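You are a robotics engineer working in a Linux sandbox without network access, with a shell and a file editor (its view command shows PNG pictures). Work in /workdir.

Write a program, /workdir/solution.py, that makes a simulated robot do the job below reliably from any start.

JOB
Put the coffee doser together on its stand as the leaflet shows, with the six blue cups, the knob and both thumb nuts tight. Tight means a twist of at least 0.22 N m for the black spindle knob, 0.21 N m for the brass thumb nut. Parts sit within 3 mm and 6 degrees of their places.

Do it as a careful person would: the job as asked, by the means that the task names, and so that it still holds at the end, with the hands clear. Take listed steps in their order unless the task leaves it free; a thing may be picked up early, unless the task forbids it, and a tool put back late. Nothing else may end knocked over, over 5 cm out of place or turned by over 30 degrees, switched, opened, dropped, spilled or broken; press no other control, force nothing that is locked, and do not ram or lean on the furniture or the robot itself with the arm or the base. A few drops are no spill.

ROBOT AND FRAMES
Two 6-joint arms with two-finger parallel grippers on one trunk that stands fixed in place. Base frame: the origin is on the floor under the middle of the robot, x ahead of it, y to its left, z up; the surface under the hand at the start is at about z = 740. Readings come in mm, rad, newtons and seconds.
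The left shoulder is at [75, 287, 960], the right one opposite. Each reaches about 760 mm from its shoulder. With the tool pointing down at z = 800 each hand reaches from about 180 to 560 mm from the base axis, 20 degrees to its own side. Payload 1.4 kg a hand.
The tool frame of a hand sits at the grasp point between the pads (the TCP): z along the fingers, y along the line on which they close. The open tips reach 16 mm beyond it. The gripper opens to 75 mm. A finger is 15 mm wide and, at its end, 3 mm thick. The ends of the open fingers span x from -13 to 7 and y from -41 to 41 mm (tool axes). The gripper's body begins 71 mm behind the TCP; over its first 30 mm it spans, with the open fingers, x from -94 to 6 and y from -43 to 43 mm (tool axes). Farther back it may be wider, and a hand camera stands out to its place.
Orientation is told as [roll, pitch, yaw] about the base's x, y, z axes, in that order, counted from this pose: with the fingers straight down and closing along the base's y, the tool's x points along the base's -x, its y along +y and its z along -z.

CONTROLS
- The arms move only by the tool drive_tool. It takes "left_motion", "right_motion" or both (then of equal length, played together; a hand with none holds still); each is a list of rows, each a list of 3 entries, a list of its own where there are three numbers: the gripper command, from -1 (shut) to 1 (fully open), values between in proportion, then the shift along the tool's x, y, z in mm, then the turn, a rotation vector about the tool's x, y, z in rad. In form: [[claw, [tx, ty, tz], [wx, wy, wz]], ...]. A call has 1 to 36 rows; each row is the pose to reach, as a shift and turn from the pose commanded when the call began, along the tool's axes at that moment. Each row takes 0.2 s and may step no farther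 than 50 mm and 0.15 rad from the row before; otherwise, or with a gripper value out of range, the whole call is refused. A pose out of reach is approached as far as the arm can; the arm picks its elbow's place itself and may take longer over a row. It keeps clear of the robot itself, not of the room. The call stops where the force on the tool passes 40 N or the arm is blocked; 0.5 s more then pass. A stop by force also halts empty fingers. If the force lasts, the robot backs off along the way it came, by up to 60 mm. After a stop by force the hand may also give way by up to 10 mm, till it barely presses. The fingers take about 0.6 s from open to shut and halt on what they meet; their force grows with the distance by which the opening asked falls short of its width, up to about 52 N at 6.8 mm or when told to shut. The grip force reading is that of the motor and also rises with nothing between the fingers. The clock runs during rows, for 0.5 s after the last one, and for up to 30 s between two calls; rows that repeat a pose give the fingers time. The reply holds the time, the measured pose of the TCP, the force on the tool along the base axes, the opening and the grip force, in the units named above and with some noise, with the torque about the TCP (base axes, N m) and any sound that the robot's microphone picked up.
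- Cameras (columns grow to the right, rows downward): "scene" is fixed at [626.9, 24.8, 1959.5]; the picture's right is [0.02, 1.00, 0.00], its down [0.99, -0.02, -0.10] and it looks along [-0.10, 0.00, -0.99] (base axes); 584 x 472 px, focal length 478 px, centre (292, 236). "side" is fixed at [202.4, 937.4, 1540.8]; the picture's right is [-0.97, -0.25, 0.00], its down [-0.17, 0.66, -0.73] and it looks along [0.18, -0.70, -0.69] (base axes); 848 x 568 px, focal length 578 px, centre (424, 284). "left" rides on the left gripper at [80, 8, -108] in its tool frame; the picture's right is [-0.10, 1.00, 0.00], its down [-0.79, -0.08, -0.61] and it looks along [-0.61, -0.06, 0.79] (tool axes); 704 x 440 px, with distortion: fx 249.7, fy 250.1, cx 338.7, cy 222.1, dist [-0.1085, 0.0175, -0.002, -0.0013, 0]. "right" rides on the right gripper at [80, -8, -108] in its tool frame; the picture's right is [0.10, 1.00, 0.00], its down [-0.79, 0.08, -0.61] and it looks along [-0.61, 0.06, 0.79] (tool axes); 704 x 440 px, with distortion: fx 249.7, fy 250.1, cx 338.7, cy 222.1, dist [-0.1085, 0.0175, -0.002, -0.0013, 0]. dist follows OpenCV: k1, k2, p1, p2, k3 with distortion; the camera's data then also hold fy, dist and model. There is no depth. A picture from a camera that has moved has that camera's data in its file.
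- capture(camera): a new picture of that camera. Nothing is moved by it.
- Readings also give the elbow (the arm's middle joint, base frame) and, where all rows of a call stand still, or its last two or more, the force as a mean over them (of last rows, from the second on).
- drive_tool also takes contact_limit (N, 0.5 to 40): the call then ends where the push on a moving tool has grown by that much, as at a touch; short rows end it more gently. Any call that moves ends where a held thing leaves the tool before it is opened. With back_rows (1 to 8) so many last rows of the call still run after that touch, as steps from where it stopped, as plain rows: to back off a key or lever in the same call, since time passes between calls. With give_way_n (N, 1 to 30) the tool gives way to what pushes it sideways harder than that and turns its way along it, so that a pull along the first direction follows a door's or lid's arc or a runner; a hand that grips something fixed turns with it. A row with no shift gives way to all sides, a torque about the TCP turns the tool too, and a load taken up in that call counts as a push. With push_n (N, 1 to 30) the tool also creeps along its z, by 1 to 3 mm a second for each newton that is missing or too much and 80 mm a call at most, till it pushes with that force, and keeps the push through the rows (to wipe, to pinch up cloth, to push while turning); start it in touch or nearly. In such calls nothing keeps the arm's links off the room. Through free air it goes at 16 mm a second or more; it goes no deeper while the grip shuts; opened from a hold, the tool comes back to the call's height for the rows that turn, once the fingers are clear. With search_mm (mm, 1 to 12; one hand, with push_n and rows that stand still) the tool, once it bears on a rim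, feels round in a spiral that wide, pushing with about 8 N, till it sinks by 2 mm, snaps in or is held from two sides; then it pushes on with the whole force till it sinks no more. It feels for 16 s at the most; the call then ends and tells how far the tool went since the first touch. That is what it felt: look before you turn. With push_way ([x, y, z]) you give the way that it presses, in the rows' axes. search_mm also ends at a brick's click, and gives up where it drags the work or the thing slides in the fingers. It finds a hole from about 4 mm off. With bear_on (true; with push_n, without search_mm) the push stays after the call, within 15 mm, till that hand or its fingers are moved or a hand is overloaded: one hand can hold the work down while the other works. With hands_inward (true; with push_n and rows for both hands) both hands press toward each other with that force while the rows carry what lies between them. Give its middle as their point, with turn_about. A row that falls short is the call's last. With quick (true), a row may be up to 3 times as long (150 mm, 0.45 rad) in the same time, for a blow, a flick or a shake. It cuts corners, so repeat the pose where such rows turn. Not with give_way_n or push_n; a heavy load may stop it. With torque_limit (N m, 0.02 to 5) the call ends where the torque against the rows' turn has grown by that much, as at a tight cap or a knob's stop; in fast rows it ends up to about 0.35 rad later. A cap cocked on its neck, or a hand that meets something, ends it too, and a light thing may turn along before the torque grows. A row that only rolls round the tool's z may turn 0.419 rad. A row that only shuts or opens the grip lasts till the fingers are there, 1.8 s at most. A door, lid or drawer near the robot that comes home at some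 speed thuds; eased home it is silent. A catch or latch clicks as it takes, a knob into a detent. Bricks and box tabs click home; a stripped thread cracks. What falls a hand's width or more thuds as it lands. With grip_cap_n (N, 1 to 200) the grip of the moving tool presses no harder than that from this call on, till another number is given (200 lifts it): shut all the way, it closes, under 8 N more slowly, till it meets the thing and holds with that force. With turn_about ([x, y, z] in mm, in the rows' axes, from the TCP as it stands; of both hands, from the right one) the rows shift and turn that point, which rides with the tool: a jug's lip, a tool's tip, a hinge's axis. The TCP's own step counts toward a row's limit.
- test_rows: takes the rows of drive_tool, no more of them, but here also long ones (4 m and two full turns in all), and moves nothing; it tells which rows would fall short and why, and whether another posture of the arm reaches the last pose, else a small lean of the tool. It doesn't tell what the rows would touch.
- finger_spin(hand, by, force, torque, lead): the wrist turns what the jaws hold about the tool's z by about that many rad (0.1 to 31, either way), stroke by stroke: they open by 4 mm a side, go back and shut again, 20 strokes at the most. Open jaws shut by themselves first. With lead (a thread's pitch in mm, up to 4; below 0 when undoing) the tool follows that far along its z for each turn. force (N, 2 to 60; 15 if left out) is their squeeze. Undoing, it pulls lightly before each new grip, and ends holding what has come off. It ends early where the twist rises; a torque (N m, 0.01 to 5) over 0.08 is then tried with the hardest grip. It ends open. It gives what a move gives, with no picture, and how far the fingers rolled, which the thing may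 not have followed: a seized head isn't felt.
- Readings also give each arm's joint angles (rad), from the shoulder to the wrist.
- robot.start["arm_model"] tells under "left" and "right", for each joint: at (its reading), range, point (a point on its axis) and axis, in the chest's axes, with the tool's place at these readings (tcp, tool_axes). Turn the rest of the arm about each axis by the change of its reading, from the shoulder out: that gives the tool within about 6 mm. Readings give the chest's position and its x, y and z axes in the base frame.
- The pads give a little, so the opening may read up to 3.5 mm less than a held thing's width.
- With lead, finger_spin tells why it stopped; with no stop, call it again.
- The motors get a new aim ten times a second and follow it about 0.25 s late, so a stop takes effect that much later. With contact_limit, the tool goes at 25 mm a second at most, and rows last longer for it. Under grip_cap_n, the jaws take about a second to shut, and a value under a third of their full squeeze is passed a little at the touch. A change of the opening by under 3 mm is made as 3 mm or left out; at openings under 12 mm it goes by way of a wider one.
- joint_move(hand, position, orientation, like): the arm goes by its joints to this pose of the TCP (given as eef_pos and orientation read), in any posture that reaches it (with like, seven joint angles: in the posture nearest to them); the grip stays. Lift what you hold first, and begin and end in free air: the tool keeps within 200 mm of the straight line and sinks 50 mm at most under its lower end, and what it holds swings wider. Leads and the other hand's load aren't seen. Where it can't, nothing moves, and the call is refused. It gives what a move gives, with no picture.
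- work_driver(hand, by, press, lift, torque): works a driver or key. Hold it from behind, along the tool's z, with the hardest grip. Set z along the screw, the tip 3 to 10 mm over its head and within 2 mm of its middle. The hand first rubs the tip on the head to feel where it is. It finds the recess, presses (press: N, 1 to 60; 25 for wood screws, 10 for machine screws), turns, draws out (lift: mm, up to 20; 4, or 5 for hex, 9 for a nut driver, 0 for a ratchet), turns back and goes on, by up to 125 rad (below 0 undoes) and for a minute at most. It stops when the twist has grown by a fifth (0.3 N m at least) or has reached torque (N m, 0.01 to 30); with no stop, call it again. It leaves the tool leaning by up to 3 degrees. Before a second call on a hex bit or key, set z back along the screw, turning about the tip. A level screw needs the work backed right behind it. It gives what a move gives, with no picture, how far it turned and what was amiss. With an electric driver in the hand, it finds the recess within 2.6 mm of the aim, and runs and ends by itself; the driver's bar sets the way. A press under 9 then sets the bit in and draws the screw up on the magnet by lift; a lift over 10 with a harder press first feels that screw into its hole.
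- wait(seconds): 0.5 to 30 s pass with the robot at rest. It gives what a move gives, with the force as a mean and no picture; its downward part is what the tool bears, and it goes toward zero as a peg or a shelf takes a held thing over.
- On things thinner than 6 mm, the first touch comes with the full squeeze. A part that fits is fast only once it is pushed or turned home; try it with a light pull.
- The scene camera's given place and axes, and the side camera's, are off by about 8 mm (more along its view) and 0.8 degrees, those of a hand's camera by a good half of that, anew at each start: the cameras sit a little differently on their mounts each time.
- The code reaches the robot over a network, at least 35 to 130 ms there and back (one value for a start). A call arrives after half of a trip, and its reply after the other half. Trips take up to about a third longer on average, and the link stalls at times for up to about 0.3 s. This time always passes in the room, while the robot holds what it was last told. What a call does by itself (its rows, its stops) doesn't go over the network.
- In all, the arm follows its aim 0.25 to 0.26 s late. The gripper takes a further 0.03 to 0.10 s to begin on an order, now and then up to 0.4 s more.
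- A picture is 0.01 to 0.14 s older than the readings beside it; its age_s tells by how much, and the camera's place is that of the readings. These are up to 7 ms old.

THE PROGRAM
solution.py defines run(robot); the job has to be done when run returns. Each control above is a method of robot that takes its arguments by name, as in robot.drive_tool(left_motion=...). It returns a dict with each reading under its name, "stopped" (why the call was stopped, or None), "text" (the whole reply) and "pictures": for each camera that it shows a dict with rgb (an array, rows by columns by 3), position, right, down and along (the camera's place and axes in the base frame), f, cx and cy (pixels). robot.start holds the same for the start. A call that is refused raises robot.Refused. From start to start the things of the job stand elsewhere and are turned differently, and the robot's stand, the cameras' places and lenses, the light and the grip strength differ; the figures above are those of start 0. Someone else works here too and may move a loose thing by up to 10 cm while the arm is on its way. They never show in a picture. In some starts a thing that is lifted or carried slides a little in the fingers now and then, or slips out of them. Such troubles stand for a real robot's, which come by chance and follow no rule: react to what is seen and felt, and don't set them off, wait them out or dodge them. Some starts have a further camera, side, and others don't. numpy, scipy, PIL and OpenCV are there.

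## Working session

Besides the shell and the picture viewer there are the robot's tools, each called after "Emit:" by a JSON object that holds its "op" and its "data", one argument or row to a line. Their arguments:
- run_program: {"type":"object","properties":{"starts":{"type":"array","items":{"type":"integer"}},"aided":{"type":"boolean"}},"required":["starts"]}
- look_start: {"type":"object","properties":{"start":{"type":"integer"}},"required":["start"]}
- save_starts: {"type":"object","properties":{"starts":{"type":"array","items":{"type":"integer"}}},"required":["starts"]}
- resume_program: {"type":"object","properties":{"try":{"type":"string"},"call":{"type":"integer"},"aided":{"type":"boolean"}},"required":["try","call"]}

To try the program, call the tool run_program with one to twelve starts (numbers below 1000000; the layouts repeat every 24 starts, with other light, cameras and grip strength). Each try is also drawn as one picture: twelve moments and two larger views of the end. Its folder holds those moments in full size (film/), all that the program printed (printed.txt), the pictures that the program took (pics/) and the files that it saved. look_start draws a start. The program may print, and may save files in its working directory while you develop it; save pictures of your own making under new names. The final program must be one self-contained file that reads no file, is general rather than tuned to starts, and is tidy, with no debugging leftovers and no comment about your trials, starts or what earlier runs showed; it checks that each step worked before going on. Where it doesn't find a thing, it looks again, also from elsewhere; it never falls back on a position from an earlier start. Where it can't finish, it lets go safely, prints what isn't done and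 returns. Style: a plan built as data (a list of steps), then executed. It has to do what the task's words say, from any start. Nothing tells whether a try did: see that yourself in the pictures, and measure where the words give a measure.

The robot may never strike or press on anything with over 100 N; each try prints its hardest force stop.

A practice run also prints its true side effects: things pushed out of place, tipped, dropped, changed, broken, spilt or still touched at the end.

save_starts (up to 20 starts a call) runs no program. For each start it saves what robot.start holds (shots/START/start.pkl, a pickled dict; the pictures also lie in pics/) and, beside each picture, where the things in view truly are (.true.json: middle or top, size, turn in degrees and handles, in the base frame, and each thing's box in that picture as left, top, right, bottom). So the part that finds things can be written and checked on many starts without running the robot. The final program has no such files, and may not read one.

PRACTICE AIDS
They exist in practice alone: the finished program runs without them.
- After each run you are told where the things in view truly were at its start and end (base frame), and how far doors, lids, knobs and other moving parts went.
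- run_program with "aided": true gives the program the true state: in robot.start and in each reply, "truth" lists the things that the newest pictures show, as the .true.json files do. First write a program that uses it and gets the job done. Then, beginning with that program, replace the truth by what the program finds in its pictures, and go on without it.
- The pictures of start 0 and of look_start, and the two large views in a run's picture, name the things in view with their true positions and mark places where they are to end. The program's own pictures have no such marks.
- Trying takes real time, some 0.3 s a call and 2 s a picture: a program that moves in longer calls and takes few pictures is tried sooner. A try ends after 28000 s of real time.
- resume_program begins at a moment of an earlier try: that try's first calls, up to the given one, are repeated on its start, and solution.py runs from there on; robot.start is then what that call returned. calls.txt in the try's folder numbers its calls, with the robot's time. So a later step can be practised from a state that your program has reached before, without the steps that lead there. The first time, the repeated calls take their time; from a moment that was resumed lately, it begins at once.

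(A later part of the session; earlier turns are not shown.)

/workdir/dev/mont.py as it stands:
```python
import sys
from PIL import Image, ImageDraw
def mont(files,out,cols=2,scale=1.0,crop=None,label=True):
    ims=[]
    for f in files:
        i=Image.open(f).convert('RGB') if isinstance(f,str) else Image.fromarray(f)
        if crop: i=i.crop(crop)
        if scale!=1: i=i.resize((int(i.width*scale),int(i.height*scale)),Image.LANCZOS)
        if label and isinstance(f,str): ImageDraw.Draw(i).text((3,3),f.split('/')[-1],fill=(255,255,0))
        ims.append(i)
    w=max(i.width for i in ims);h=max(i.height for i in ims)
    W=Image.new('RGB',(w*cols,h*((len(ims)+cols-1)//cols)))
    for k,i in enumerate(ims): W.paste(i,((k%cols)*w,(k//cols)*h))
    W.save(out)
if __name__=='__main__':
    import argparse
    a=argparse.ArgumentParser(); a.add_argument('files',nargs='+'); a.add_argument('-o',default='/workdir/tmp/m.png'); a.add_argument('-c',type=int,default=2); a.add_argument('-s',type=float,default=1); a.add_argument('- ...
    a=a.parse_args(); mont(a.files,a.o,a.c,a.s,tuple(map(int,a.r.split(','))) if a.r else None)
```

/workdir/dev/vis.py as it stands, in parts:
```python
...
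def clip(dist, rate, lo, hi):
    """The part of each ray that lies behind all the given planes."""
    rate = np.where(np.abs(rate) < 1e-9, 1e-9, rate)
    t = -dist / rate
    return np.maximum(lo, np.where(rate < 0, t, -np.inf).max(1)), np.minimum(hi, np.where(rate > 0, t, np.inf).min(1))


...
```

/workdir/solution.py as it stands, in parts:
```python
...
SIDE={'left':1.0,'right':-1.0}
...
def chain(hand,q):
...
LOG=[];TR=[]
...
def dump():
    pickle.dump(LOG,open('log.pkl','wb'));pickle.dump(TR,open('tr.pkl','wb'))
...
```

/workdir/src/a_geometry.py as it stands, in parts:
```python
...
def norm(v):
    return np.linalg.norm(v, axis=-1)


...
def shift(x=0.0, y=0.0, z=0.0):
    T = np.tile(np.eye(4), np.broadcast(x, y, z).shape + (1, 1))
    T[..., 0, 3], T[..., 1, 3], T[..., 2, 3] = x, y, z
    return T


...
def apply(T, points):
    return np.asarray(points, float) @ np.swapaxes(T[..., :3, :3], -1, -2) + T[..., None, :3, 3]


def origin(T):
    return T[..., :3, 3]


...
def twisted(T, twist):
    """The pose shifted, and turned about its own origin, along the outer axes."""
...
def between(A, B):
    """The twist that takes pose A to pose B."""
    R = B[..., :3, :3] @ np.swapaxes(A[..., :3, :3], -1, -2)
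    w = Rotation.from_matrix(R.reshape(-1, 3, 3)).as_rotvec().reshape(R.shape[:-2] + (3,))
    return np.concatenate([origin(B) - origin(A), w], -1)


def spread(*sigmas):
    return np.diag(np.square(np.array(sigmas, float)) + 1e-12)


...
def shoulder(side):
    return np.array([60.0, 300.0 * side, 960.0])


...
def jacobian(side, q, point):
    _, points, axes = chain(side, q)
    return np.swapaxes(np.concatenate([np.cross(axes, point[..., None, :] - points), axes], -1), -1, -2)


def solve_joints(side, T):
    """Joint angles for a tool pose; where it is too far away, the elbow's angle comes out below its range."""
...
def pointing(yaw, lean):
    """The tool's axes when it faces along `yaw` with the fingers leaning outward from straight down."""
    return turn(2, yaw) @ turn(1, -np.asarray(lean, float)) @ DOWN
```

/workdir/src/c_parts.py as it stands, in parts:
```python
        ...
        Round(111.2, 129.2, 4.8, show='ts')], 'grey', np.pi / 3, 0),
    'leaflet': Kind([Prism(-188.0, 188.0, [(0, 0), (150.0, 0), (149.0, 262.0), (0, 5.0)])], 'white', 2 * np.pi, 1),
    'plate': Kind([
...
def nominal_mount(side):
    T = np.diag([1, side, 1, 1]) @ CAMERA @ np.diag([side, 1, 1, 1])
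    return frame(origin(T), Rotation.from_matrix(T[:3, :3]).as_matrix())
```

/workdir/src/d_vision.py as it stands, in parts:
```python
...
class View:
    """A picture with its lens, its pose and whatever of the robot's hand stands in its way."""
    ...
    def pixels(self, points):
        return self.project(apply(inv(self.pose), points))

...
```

View /workdir/tmp/m.png

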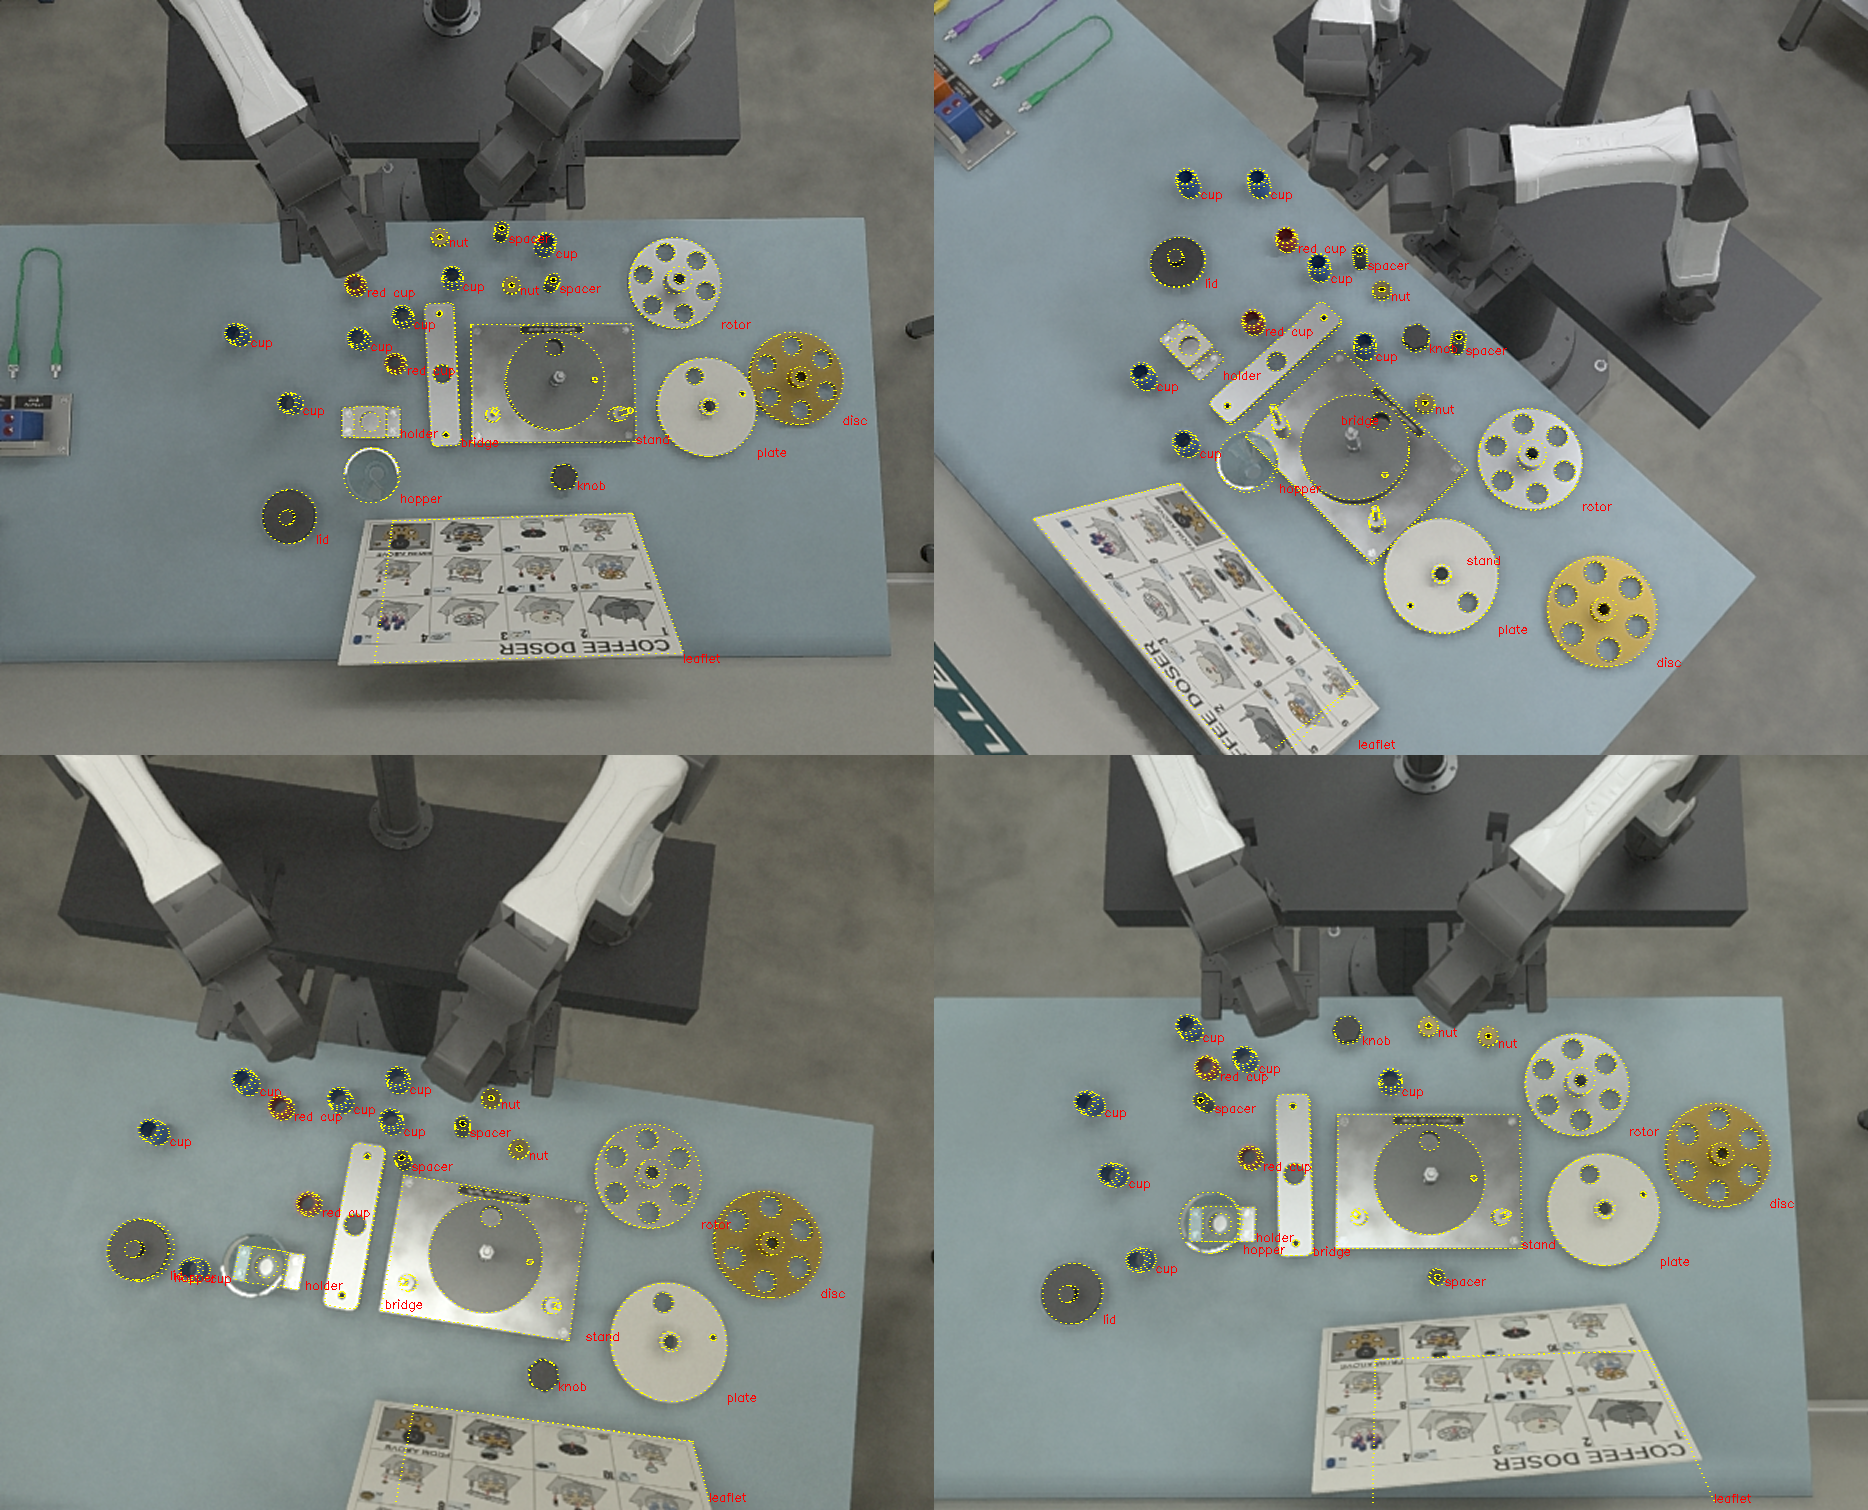

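```bash
cd /workdir; sed -i "s/Prism(-188.0, 188.0, \[(0, 0), (150.0, 0), (149.0, 262.0), (0, 5.0)\])/Prism(-210.0, 210.0, [(0, 0), (152.0, 0), (151.0, 265.0), (0, 5.0)])/" src/c_parts.py
cat > src/e_arm.py <<'E'


# ---------------------------------------------------------------- one arm

OPEN = 75.0
FRICTION = np.array([5.0, 13.0, 8.0, 8.0, 8.0, 7.0]) * 1e-3       # how far each joint trails its command
STIFFNESS = np.array([80.0, 80.0, 80.0, 10.0, 10.0, 10.0])        # N m / rad
MID_POSTURE = np.array([0, 0.7, 1.2, 1.0, 1.57, 0])
# What may differ between read and true pose: the joints' zeros, sag and gain, the tool's seat and the shoulder's.
FLAW_SIZES = np.r_[[0.04] * 6, [0.01] * 6, [0.01] * 6, 3, 3, 3, [0.01] * 3, 15, 15, 4, 0.008, 0.008, 0.02]


class Trouble(Exception):
    """A step went wrong in a way that a new attempt may mend."""


def gravity(side, q, load):
    """The torque that the arm's weight and its load put on each joint."""
    tool, points, axes = chain(side, q)
    centres = [(points[..., k, :] + points[..., k + 1, :]) / 2 for k in (1, 2, 3)]
    centres += [origin(tool) - 110 * tool[..., :3, 2] - 35 * tool[..., :3, 0], origin(tool)]
    torque = 0
    for centre, mass, last in zip(centres, (1.5, 1.0, 0.7, 0.9, load), (1, 2, 3, 5, 5)):
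        lever = np.cross(centre[..., None, :] - points, -UP * 9.81e-3 * mass)
        torque = torque + (axes * lever).sum(-1) * (np.arange(6) <= last)
    return torque


def flawed(side, q, load, flaws):
    """The tool's true pose at these readings."""
    zero, sag, gain, seat, base = np.moveaxis(flaws.reshape(flaws.shape[:-1] + (5, 6)), -2, 0)
    tool = chain(side, q + zero + sag * gravity(side, q, load) + gain * (q - MID_POSTURE))[0]
    mount = shift(*shoulder(side))
    return twisted(mount, base) @ inv(mount) @ tool @ twisted(np.eye(4), seat)


def eased(count):
    """Shares of a way for so many rows, with a soft start and a softer end."""
    u = np.arange(1, count + 1) / count
    return np.clip(u + (np.sin(np.pi * u) * 0.15 - np.sin(2 * np.pi * u) * 0.07), 0, 1)


class Arm:
    """Moves one arm by true poses: it learns how its readings err and makes up for the joints' friction."""

    def __init__(self, robot, hand):
        self.robot, self.hand, self.side = robot, hand, SIDE[hand]
        self.flaws, self.flaw_doubt = np.zeros(30), np.diag(FLAW_SIZES ** 2)
        self.sightings, self.latest = [], None
        self.mount = nominal_mount(self.side)
        self.opening, self.load, self.held, self.hold = OPEN, 0.0, None, None
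        self.bias, self.drag = np.zeros(6), np.zeros(6)
        self.read(robot.start)
        self.aim = self.q.copy()

    def read(self, reply):
        q = np.delete(reply[self.hand + '_joint angles'], 2)
        position = origin(chain(self.side, q)[0])
        J = jacobian(self.side, q, position)[:3]
        self.q = q + np.linalg.solve(J.T @ J + 1.2e5 * np.eye(6), J.T @ (reply[self.hand + '_eef_pos'] - position))
        self.gap = reply[self.hand + '_finger_gap']
        self.reply = reply

    # ---- read and true poses

    def pose_at(self, q):
        T = flawed(self.side, q, self.load, self.flaws)
        if self.latest is None:
            return T
        seen_at, rest = self.latest
        return twisted(T, rest * np.exp(-(norm(q - seen_at)[..., None] / 0.8) ** 2))

    def pose(self):
        return self.pose_at(self.q)

    def joints_for(self, T):
        read = T
        for _ in range(4):
            q = solve_joints(self.side, read)
            read = chain(self.side, q)[0] @ inv(self.pose_at(q)) @ T
        return solve_joints(self.side, read)

    def camera_model(self, q, load):
        """The camera's pose at these readings, and how it changes with each flaw."""
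        T = flawed(self.side, q, load, self.flaws) @ self.mount
        nudged = flawed(self.side, q, load, self.flaws + np.diag(FLAW_SIZES * 1e-3)) @ self.mount
        return T, between(T, nudged).T / (FLAW_SIZES * 1e-3)

    def camera_doubt(self):
        J = self.camera_model(self.q, self.load)[1]
        return J @ self.flaw_doubt @ J.T + spread(0.8, 0.8, 0.8, 0.004, 0.004, 0.004)

    def learn(self, camera, information):
        """Fits the arm's flaws anew, with one more picture that tells where its camera truly is."""
        scatter = spread(0.5, 0.5, 0.5, 0.002, 0.002, 0.002)
        self.sightings.append((self.q, self.load, camera, information @ np.linalg.inv(np.eye(6) + scatter @ information)))
        for _ in range(3 if len(self.sightings) < 8 else 1):
            H, b = np.diag(FLAW_SIZES ** -2.0), -self.flaws / FLAW_SIZES ** 2
            for q, load, seen, weight in self.sightings:
                T, J = self.camera_model(q, load)
                miss = between(T, seen)
                if len(self.sightings) > 7:
                    weight = weight / max(1.0, miss @ weight @ miss / 20)
                H, b = H + J.T @ weight @ J, b + J.T @ weight @ miss
            self.flaw_doubt = np.linalg.inv(H)
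            self.flaws = self.flaws + self.flaw_doubt @ b
        self.latest = self.q, between(flawed(self.side, self.q, self.load, self.flaws), camera @ inv(self.mount))

    # ---- moving

    def send(self, aims, openings, **options):
        """Commands the joints through these angles, a row each."""
        for i in range(0, len(aims), 36):
            rows = inv(chain(self.side, self.aim)[0]) @ chain(self.side, np.array(aims[i:i + 36]))[0]
            motion = [[float(np.clip(2 * opening / OPEN - 1, -1, 1)), twist[:3].tolist(), twist[3:].tolist()]
                      for opening, twist in zip(openings[i:], between(np.eye(4), rows))]
            self.read(self.robot.drive_tool(**{self.hand + '_motion': motion}, **options))
            self.aim, self.opening = np.array(aims[i:i + 36][-1]), openings[i:i + 36][-1]
            if self.reply['stopped']:
                self.aim = self.q.copy()
                raise Trouble(f'the {self.hand} arm was stopped: {self.reply["stopped"]}')

    def give(self, q, wrench):
        """How far beyond these angles the joints must be commanded to bear the load and exert the wrench."""
        J = jacobian(self.side, q, origin(chain(self.side, q)[0]))
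        wrench = (np.asarray(wrench, float) + np.r_[UP * 9.81 * self.load, 0, 0, 0]) * [1e-3, 1e-3, 1e-3, 1, 1, 1]
        return self.bias + (wrench[..., None, :] @ J)[..., 0, :] / STIFFNESS

    def drive(self, path, openings=None, wrench=np.zeros(6), rest=2, **options):
        """Takes the joints along the path of readings, commanding each ahead by its friction."""
        path = np.array(path)
        openings = np.broadcast_to(self.opening if openings is None else openings, len(path))
        aims, gaps, before, last = [], [], self.q, self.aim
        for q, give, opening in zip(path, self.give(path, wrench), openings):
            self.drag = np.clip(self.drag + (q - before) / 0.002, -1, 1)
            aim = np.clip(q + give + FRICTION * self.drag, JOINT_LOW, JOINT_HIGH)
            step = between(chain(self.side, last)[0], chain(self.side, aim)[0])
            count = int(max(norm(step[:3]) / 45, norm(step[3:]) / 0.135)) + 1
            aims += [last + (aim - last) * (k + 1) / count for k in range(count)]
            gaps += [opening] * count
            before, last = q, aim
        self.send(aims + aims[-1:] * rest, gaps + gaps[-1:] * rest, **options)

    def line(self, goal, speed=20.0, start=None):
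        """The path of readings along a straight line, at about `speed` mm a row."""
        start = self.pose() if start is None else start
        way = between(start, goal)
        count = int(max(norm(way[:3]), 300 * norm(way[3:])) / speed) + 2
        return self.joints_for(twisted(start, eased(count)[:, None] * way))

    def settle(self, goal, point, within=0.5, tries=8):
        """Nudges the joints, the wrist's most of all, till a point of the tool is where `goal` has it."""
        target = apply(goal, [point])[0]
        weights = np.array([1, 1, 0.3, 40, 40, 40]) ** 2
        for i in range(tries + 1):
            pose = self.pose()
            at = apply(pose, [point])[0]
            miss = np.r_[target - at, between(pose, goal)[3:]]
            if i == tries or (norm(miss[:2]) < within and abs(miss[2]) < 3 * within and norm(miss[3:]) < 0.015):
                return norm(miss[:2])
            J = jacobian(self.side, self.q, at)
            best = None
            for moving in ([3], [4], [3, 4], [3, 4, 5], [0, 3, 4, 5], [2, 3, 4, 5], [1, 2, 3, 4, 5], [0, 1, 2, 3, 4, 5]):
                step = np.zeros(6)
                step[moving] = np.linalg.solve((J[:, moving].T * weights) @ J[:, moving], (J[:, moving].T * weights) @ miss)
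                cost = weights @ (J @ step - miss) ** 2 + (weights @ (0.002 * J[:, moving]) ** 2).sum()
                if best is None or cost < best[0]:
                    best = cost, step
            step, lag = best[1], self.aim - self.q - self.give(self.q, np.zeros(6))
            way = np.sign(step) * (np.abs(step) > 0.0008)
            aim = np.where(way == 0, self.aim, self.aim + step + way * np.maximum(0.75 * FRICTION - way * lag, 0))
            self.drag = np.where(way == 0, self.drag, way)
            self.send([aim] * 2, [self.opening] * 2)
E
cat > dev/build.py <<'E'
import sys,glob
src=''.join(open(f).read() for f in sorted(glob.glob('/workdir/src/*.py')))
for extra in sys.argv[1:]: src+='\n\n'+open(extra).read()
open('/workdir/solution.py','w').write(src)
compile(src,'solution.py','exec')
E
cat > tmp/e2.py <<'E'
import pickle
np.set_printoptions(precision=1,suppress=True,linewidth=200)
def run(robot):
    rs=np.random.RandomState(1);LOG=[]
    R=Arm(robot,'right');R.drive(np.linspace(R.q,[1.4,0,2,1.1,1.57,0],14)[1:])
    A=Arm(robot,'left')
    pt=np.array([0,0,20.])
    send=A.send
    def logged(aims,op,**k):
        send(aims,op,**k);LOG.append((np.array(aims),A.q,A.reply['t']))
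    A.send=logged
    def err(G): return apply(A.pose(),[pt])[0]-apply(G,[pt])[0]
    for k in range(12):
        r,lean=[(480,25),(580,38),(380,10)][k%3];az=rs.uniform(-.5,0)
        G=shift(60+r*np.cos(az),300+r*np.sin(az),900)@pointing(az+rs.uniform(-.4,.4),lean*DEG)
        A.drive(A.line(shift(-20,0,40)@G,35))
        A.drive(A.line(G,10));e0=err(G);n=len(LOG)
        A.settle(G,pt);e1=err(G);n=len(LOG)-n
        G2=shift(z=-6)@G;A.drive(A.line(G2,2));e2=err(G2)
        G3=shift(z=-46)@G;A.drive(A.line(G3,6,G2));e3=err(G3)
        # decaying shake
        q=A.joints_for(G3);aims=[q+FRICTION*a*(-1)**(i//2) for i,a in enumerate(np.repeat([1.7,1.5,1.3,1.1,.9,.7,.5],2))]+[q,q]
        A.send(aims,[OPEN]*len(aims));A.drag*=0;e4=err(G3)
        print(k,'arrive',e0,'settle',n,e1,'down6',e2,'down46',e3,'shake',e4,(A.q-q)*1e3)
    pickle.dump(LOG,open('j.pkl','wb'))
E
python3 dev/build.py tmp/e2.py
```

```text
(no output)
```

Emit:
{"op": "run_program", "data": {
  "starts": [0]
}}

```text
start 0: the program ran to its end; ended at 232 s after 128 calls; force stops 0; side effects: none; picture: runs/009_start0/film.png
truly, at the start (base frame, mm): white wear plate middle [558.0, 400.0, 751.0], turned -70.0 degrees; cup rotor middle [357.0, 356.0, 758.0], turned -76.0 degrees; blue dosing cup middle [296.0, 146.0, 762.0], turned -45.0 degrees; blue dosing cup middle [548.0, -260.0, 762.0], turned 94.0 degrees; blue dosing cup middle [447.0, -153.0, 762.0], turned 161.0 degrees; blue dosing cup middle [349.0, -3.0, 762.0], turned -54.0 degrees; blue dosing cup middle [411.0, -82.0, 762.0], turned 4.0 degrees; blue dosing cup middle [439.0, -346.0, 762.0], turned 157.0 degrees; gold top disc middle [513.0, 546.0, 752.0], turned -85.0 degrees; black spacer middle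 [360.0, 155.0, 762.0], turned 34.0 degrees; black spacer middle [275.0, 75.0, 762.0], turned -4.0 degrees; hopper bridge middle [502.0, -20.0, 746.0], turned 3.0 degrees; clear hopper middle [660.0, -123.0, 782.0], turned -93.0 degrees; hopper lid middle [725.0, -262.0, 755.0], turned -141.0 degrees; black spindle knob middle [667.0, 170.0, 751.0], turned -48.0 degrees; brass thumb nut middle [279.0, -23.0, 747.0], turned 128.0 degrees
truly, at the end (base frame, mm): white wear plate middle [558.0, 400.0, 751.0], turned -70.0 degrees; cup rotor middle [357.0, 356.0, 758.0], turned -76.0 degrees; blue dosing cup middle [296.0, 146.0, 762.0], turned -45.0 degrees; blue dosing cup middle [548.0, -260.0, 762.0], turned 94.0 degrees; blue dosing cup middle [447.0, -153.0, 762.0], turned 161.0 degrees; blue dosing cup middle [349.0, -3.0, 762.0], turned -54.0 degrees; blue dosing cup middle [411.0, -82.0, 762.0], turned 4.0 degrees; blue dosing cup middle [439.0, -346.0, 762.0], turned 157.0 degrees; gold top disc middle [513.0, 546.0, 752.0], turned -85.0 degrees; black spacer middle [360.0, 155.0, 762.0], turned 34.0 degrees; black spacer middle [275.0, 75.0, 762.0], turned -4.0 degrees; hopper bridge middle [502.0, -20.0, 746.0], turned 3.0 degrees; clear hopper middle [660.0, -123.0, 782.0], turned -93.0 degrees; hopper lid middle [725.0, -262.0, 755.0], turned -141.0 degrees; black spindle knob middle [667.0, 170.0, 751.0], turned -48.0 degrees; brass thumb nut middle [279.0, -23.0, 747.0], turned 128.0 degrees
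0 arrive [ 0.2 -0.6 -0.3] settle 8 [-0.4 -0.4  0.5] down6 [ 0.1 -0.2  1.1] down46 [ 0.   0.6 -0.3] shake [-1.7 -0.1 -2.2] [ 1.7  0.   8.  -4.3  1.1 -1.8]
1 arrive [-0.1  0.1  2.3] settle 8 [0.2 0.  2.1] down6 [-0.7  0.1 -0.3] down46 [-0.1  0.2  1.5] shake [-1.   0.4 -1.3] [-0.9  2.  -1.   4.8 -4.1 -3.4]
2 arrive [-1.  -0.1 -1.9] settle 8 [ 1.1  0.5 -1.1] down6 [-0.7  0.4 -0.8] down46 [ 0.7 -1.  -0.1] shake [-3.1  1.9 -0.8] [-0.5 -3.1  8.1  4.2  1.  -1.1]
3 arrive [-2.5  0.4 -2.8] settle 6 [ 0.5 -0.1 -0.6] down6 [-0.6 -1.1  0.6] down46 [-0.6 -0.5  0.2] shake [-2.3  1.5 -4.4] [-0.1  2.4 12.1 -6.3  1.7 -2.3]
4 arrive [-1.8 -0.6 -0.3] settle 4 [ 0.3  0.3 -0.2] down6 [-0.1 -0.5  0.6] down46 [0.3 0.6 1.6] shake [-2.3  1.1 -4.7] [-1.1  1.1 13.2 -6.3 -2.3 -4.7]
5 arrive [-0.3  2.2 -0.8] settle 8 [-0.3 -0.6 -0.5] down6 [-1.1  0.8 -2.5] down46 [-0.5 -0.4 -1. ] shake [-2.4  1.1 -2.5] [-0.9  1.5  8.4 -2.2 -0.5 -2.6]
6 arrive [-1.   1.  -1.4] settle 3 [-0.1  0.1 -0.1] down6 [ 0.   0.7 -0.6] down46 [ 1.6 -1.8  4.8] shake [ 4.1 -1.4  5.7] [-3.2 -6.  -9.1 -2.6 -7.1 -3.2]
7 arrive [ 1.5 -1.3  3.6] settle 8 [ 0.5 -0.3 -0.5] down6 [-1.3 -0.7 -0.2] down46 [-0.4  0.8  1.3] shake [-1.6  0.7 -1.3] [-0.5 -4.3 11.7 -5.  -2.5  0. ]
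8 arrive [-0.6 -0.2 -0.9] settle 6 [-0.1  0.3 -0.1] down6 [-0.7  0.6 -2.1] down46 [-0.6 -0.   0.8] shake [-1.6 -0.1 -1.1] [ 0.4  0.2  4.5 -0.4 -2.6 -2.5]
9 arrive [-1.7  1.2 -1.5] settle 8 [-0.1 -0.  -1.5] down6 [-1.1  0.8 -1.3] down46 [-0.5 -0.9  0. ] shake [ 0.1  0.5 -0.4] [-1.5  2.3 -2.6  2.6 -1.9 -2.6]
10 arrive [ 0.2 -0.3  1.3] settle 0 [ 0.2 -0.3  1.3] down6 [0.6 1.4 0.2] down46 [-0.9 -0.9  1.2] shake [-2.5 -0.6 -3.1] [ 0.9 -2.2 13.4 -4.7 -2.1 -0.5]
11 arrive [ 0.1  0.4 -0.2] settle 0 [ 0.1  0.4 -0.2] down6 [-0.2  0.  -1.8] down46 [ 0.3 -0.9  0.7] shake [-0.8  0.4 -2.1] [-0.7  4.2  2.3 -1.8 -1.4 -3. ]
```

```bash
cd /workdir
python3 - <<'E'
import sys;sys.path.insert(0,'dev')
from lib import *
from scipy.optimize import least_squares
d=pickle.load(open('shots/0/start.pkl','rb'))['pictures']
V={c:View(d[c]) for c in('scene','side')}
for obs in([('scene',462,88),('side',541,392)],[('scene',460,97),('side',541,422)],[('scene',541,136),('side',450,600)]):
    r=least_squares(lambda x:np.concatenate([V[c].pixels([x])[0]-[u,v] for c,u,v in obs]),[200,400,800]);print(r.x,r.fun)
for s in (0,5,19,12):
    v=View(pickle.load(open(f'shots/{s}/start.pkl','rb'))['pictures']['scene'])
    im=cv2.resize((255*(v.rgb/255.)**.6).astype(np.uint8),None,fx=1.5,fy=1.5)
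    for z,c in((893,(255,0,0)),(843,(0,255,0))):
        for p in v.pixels([(x,y,z) for x in(160,) for y in np.arange(-400,401,25)]): cv2.circle(im,tuple((p*1.5).astype(int).tolist()),1,c,-1)
    globals().setdefault('ims',[]).append(im)
mont(ims,'tmp/m.png',2,0.8)
E
```

```text
[168.49 431.85 879.04] [-0.54 -1.6  -0.98  0.24]
[161.83 444.23 824.79] [-1.44 -4.16 -2.51  0.61]
[238.48 680.48 742.17] [-1.76 -3.97 -2.08  0.33]
```

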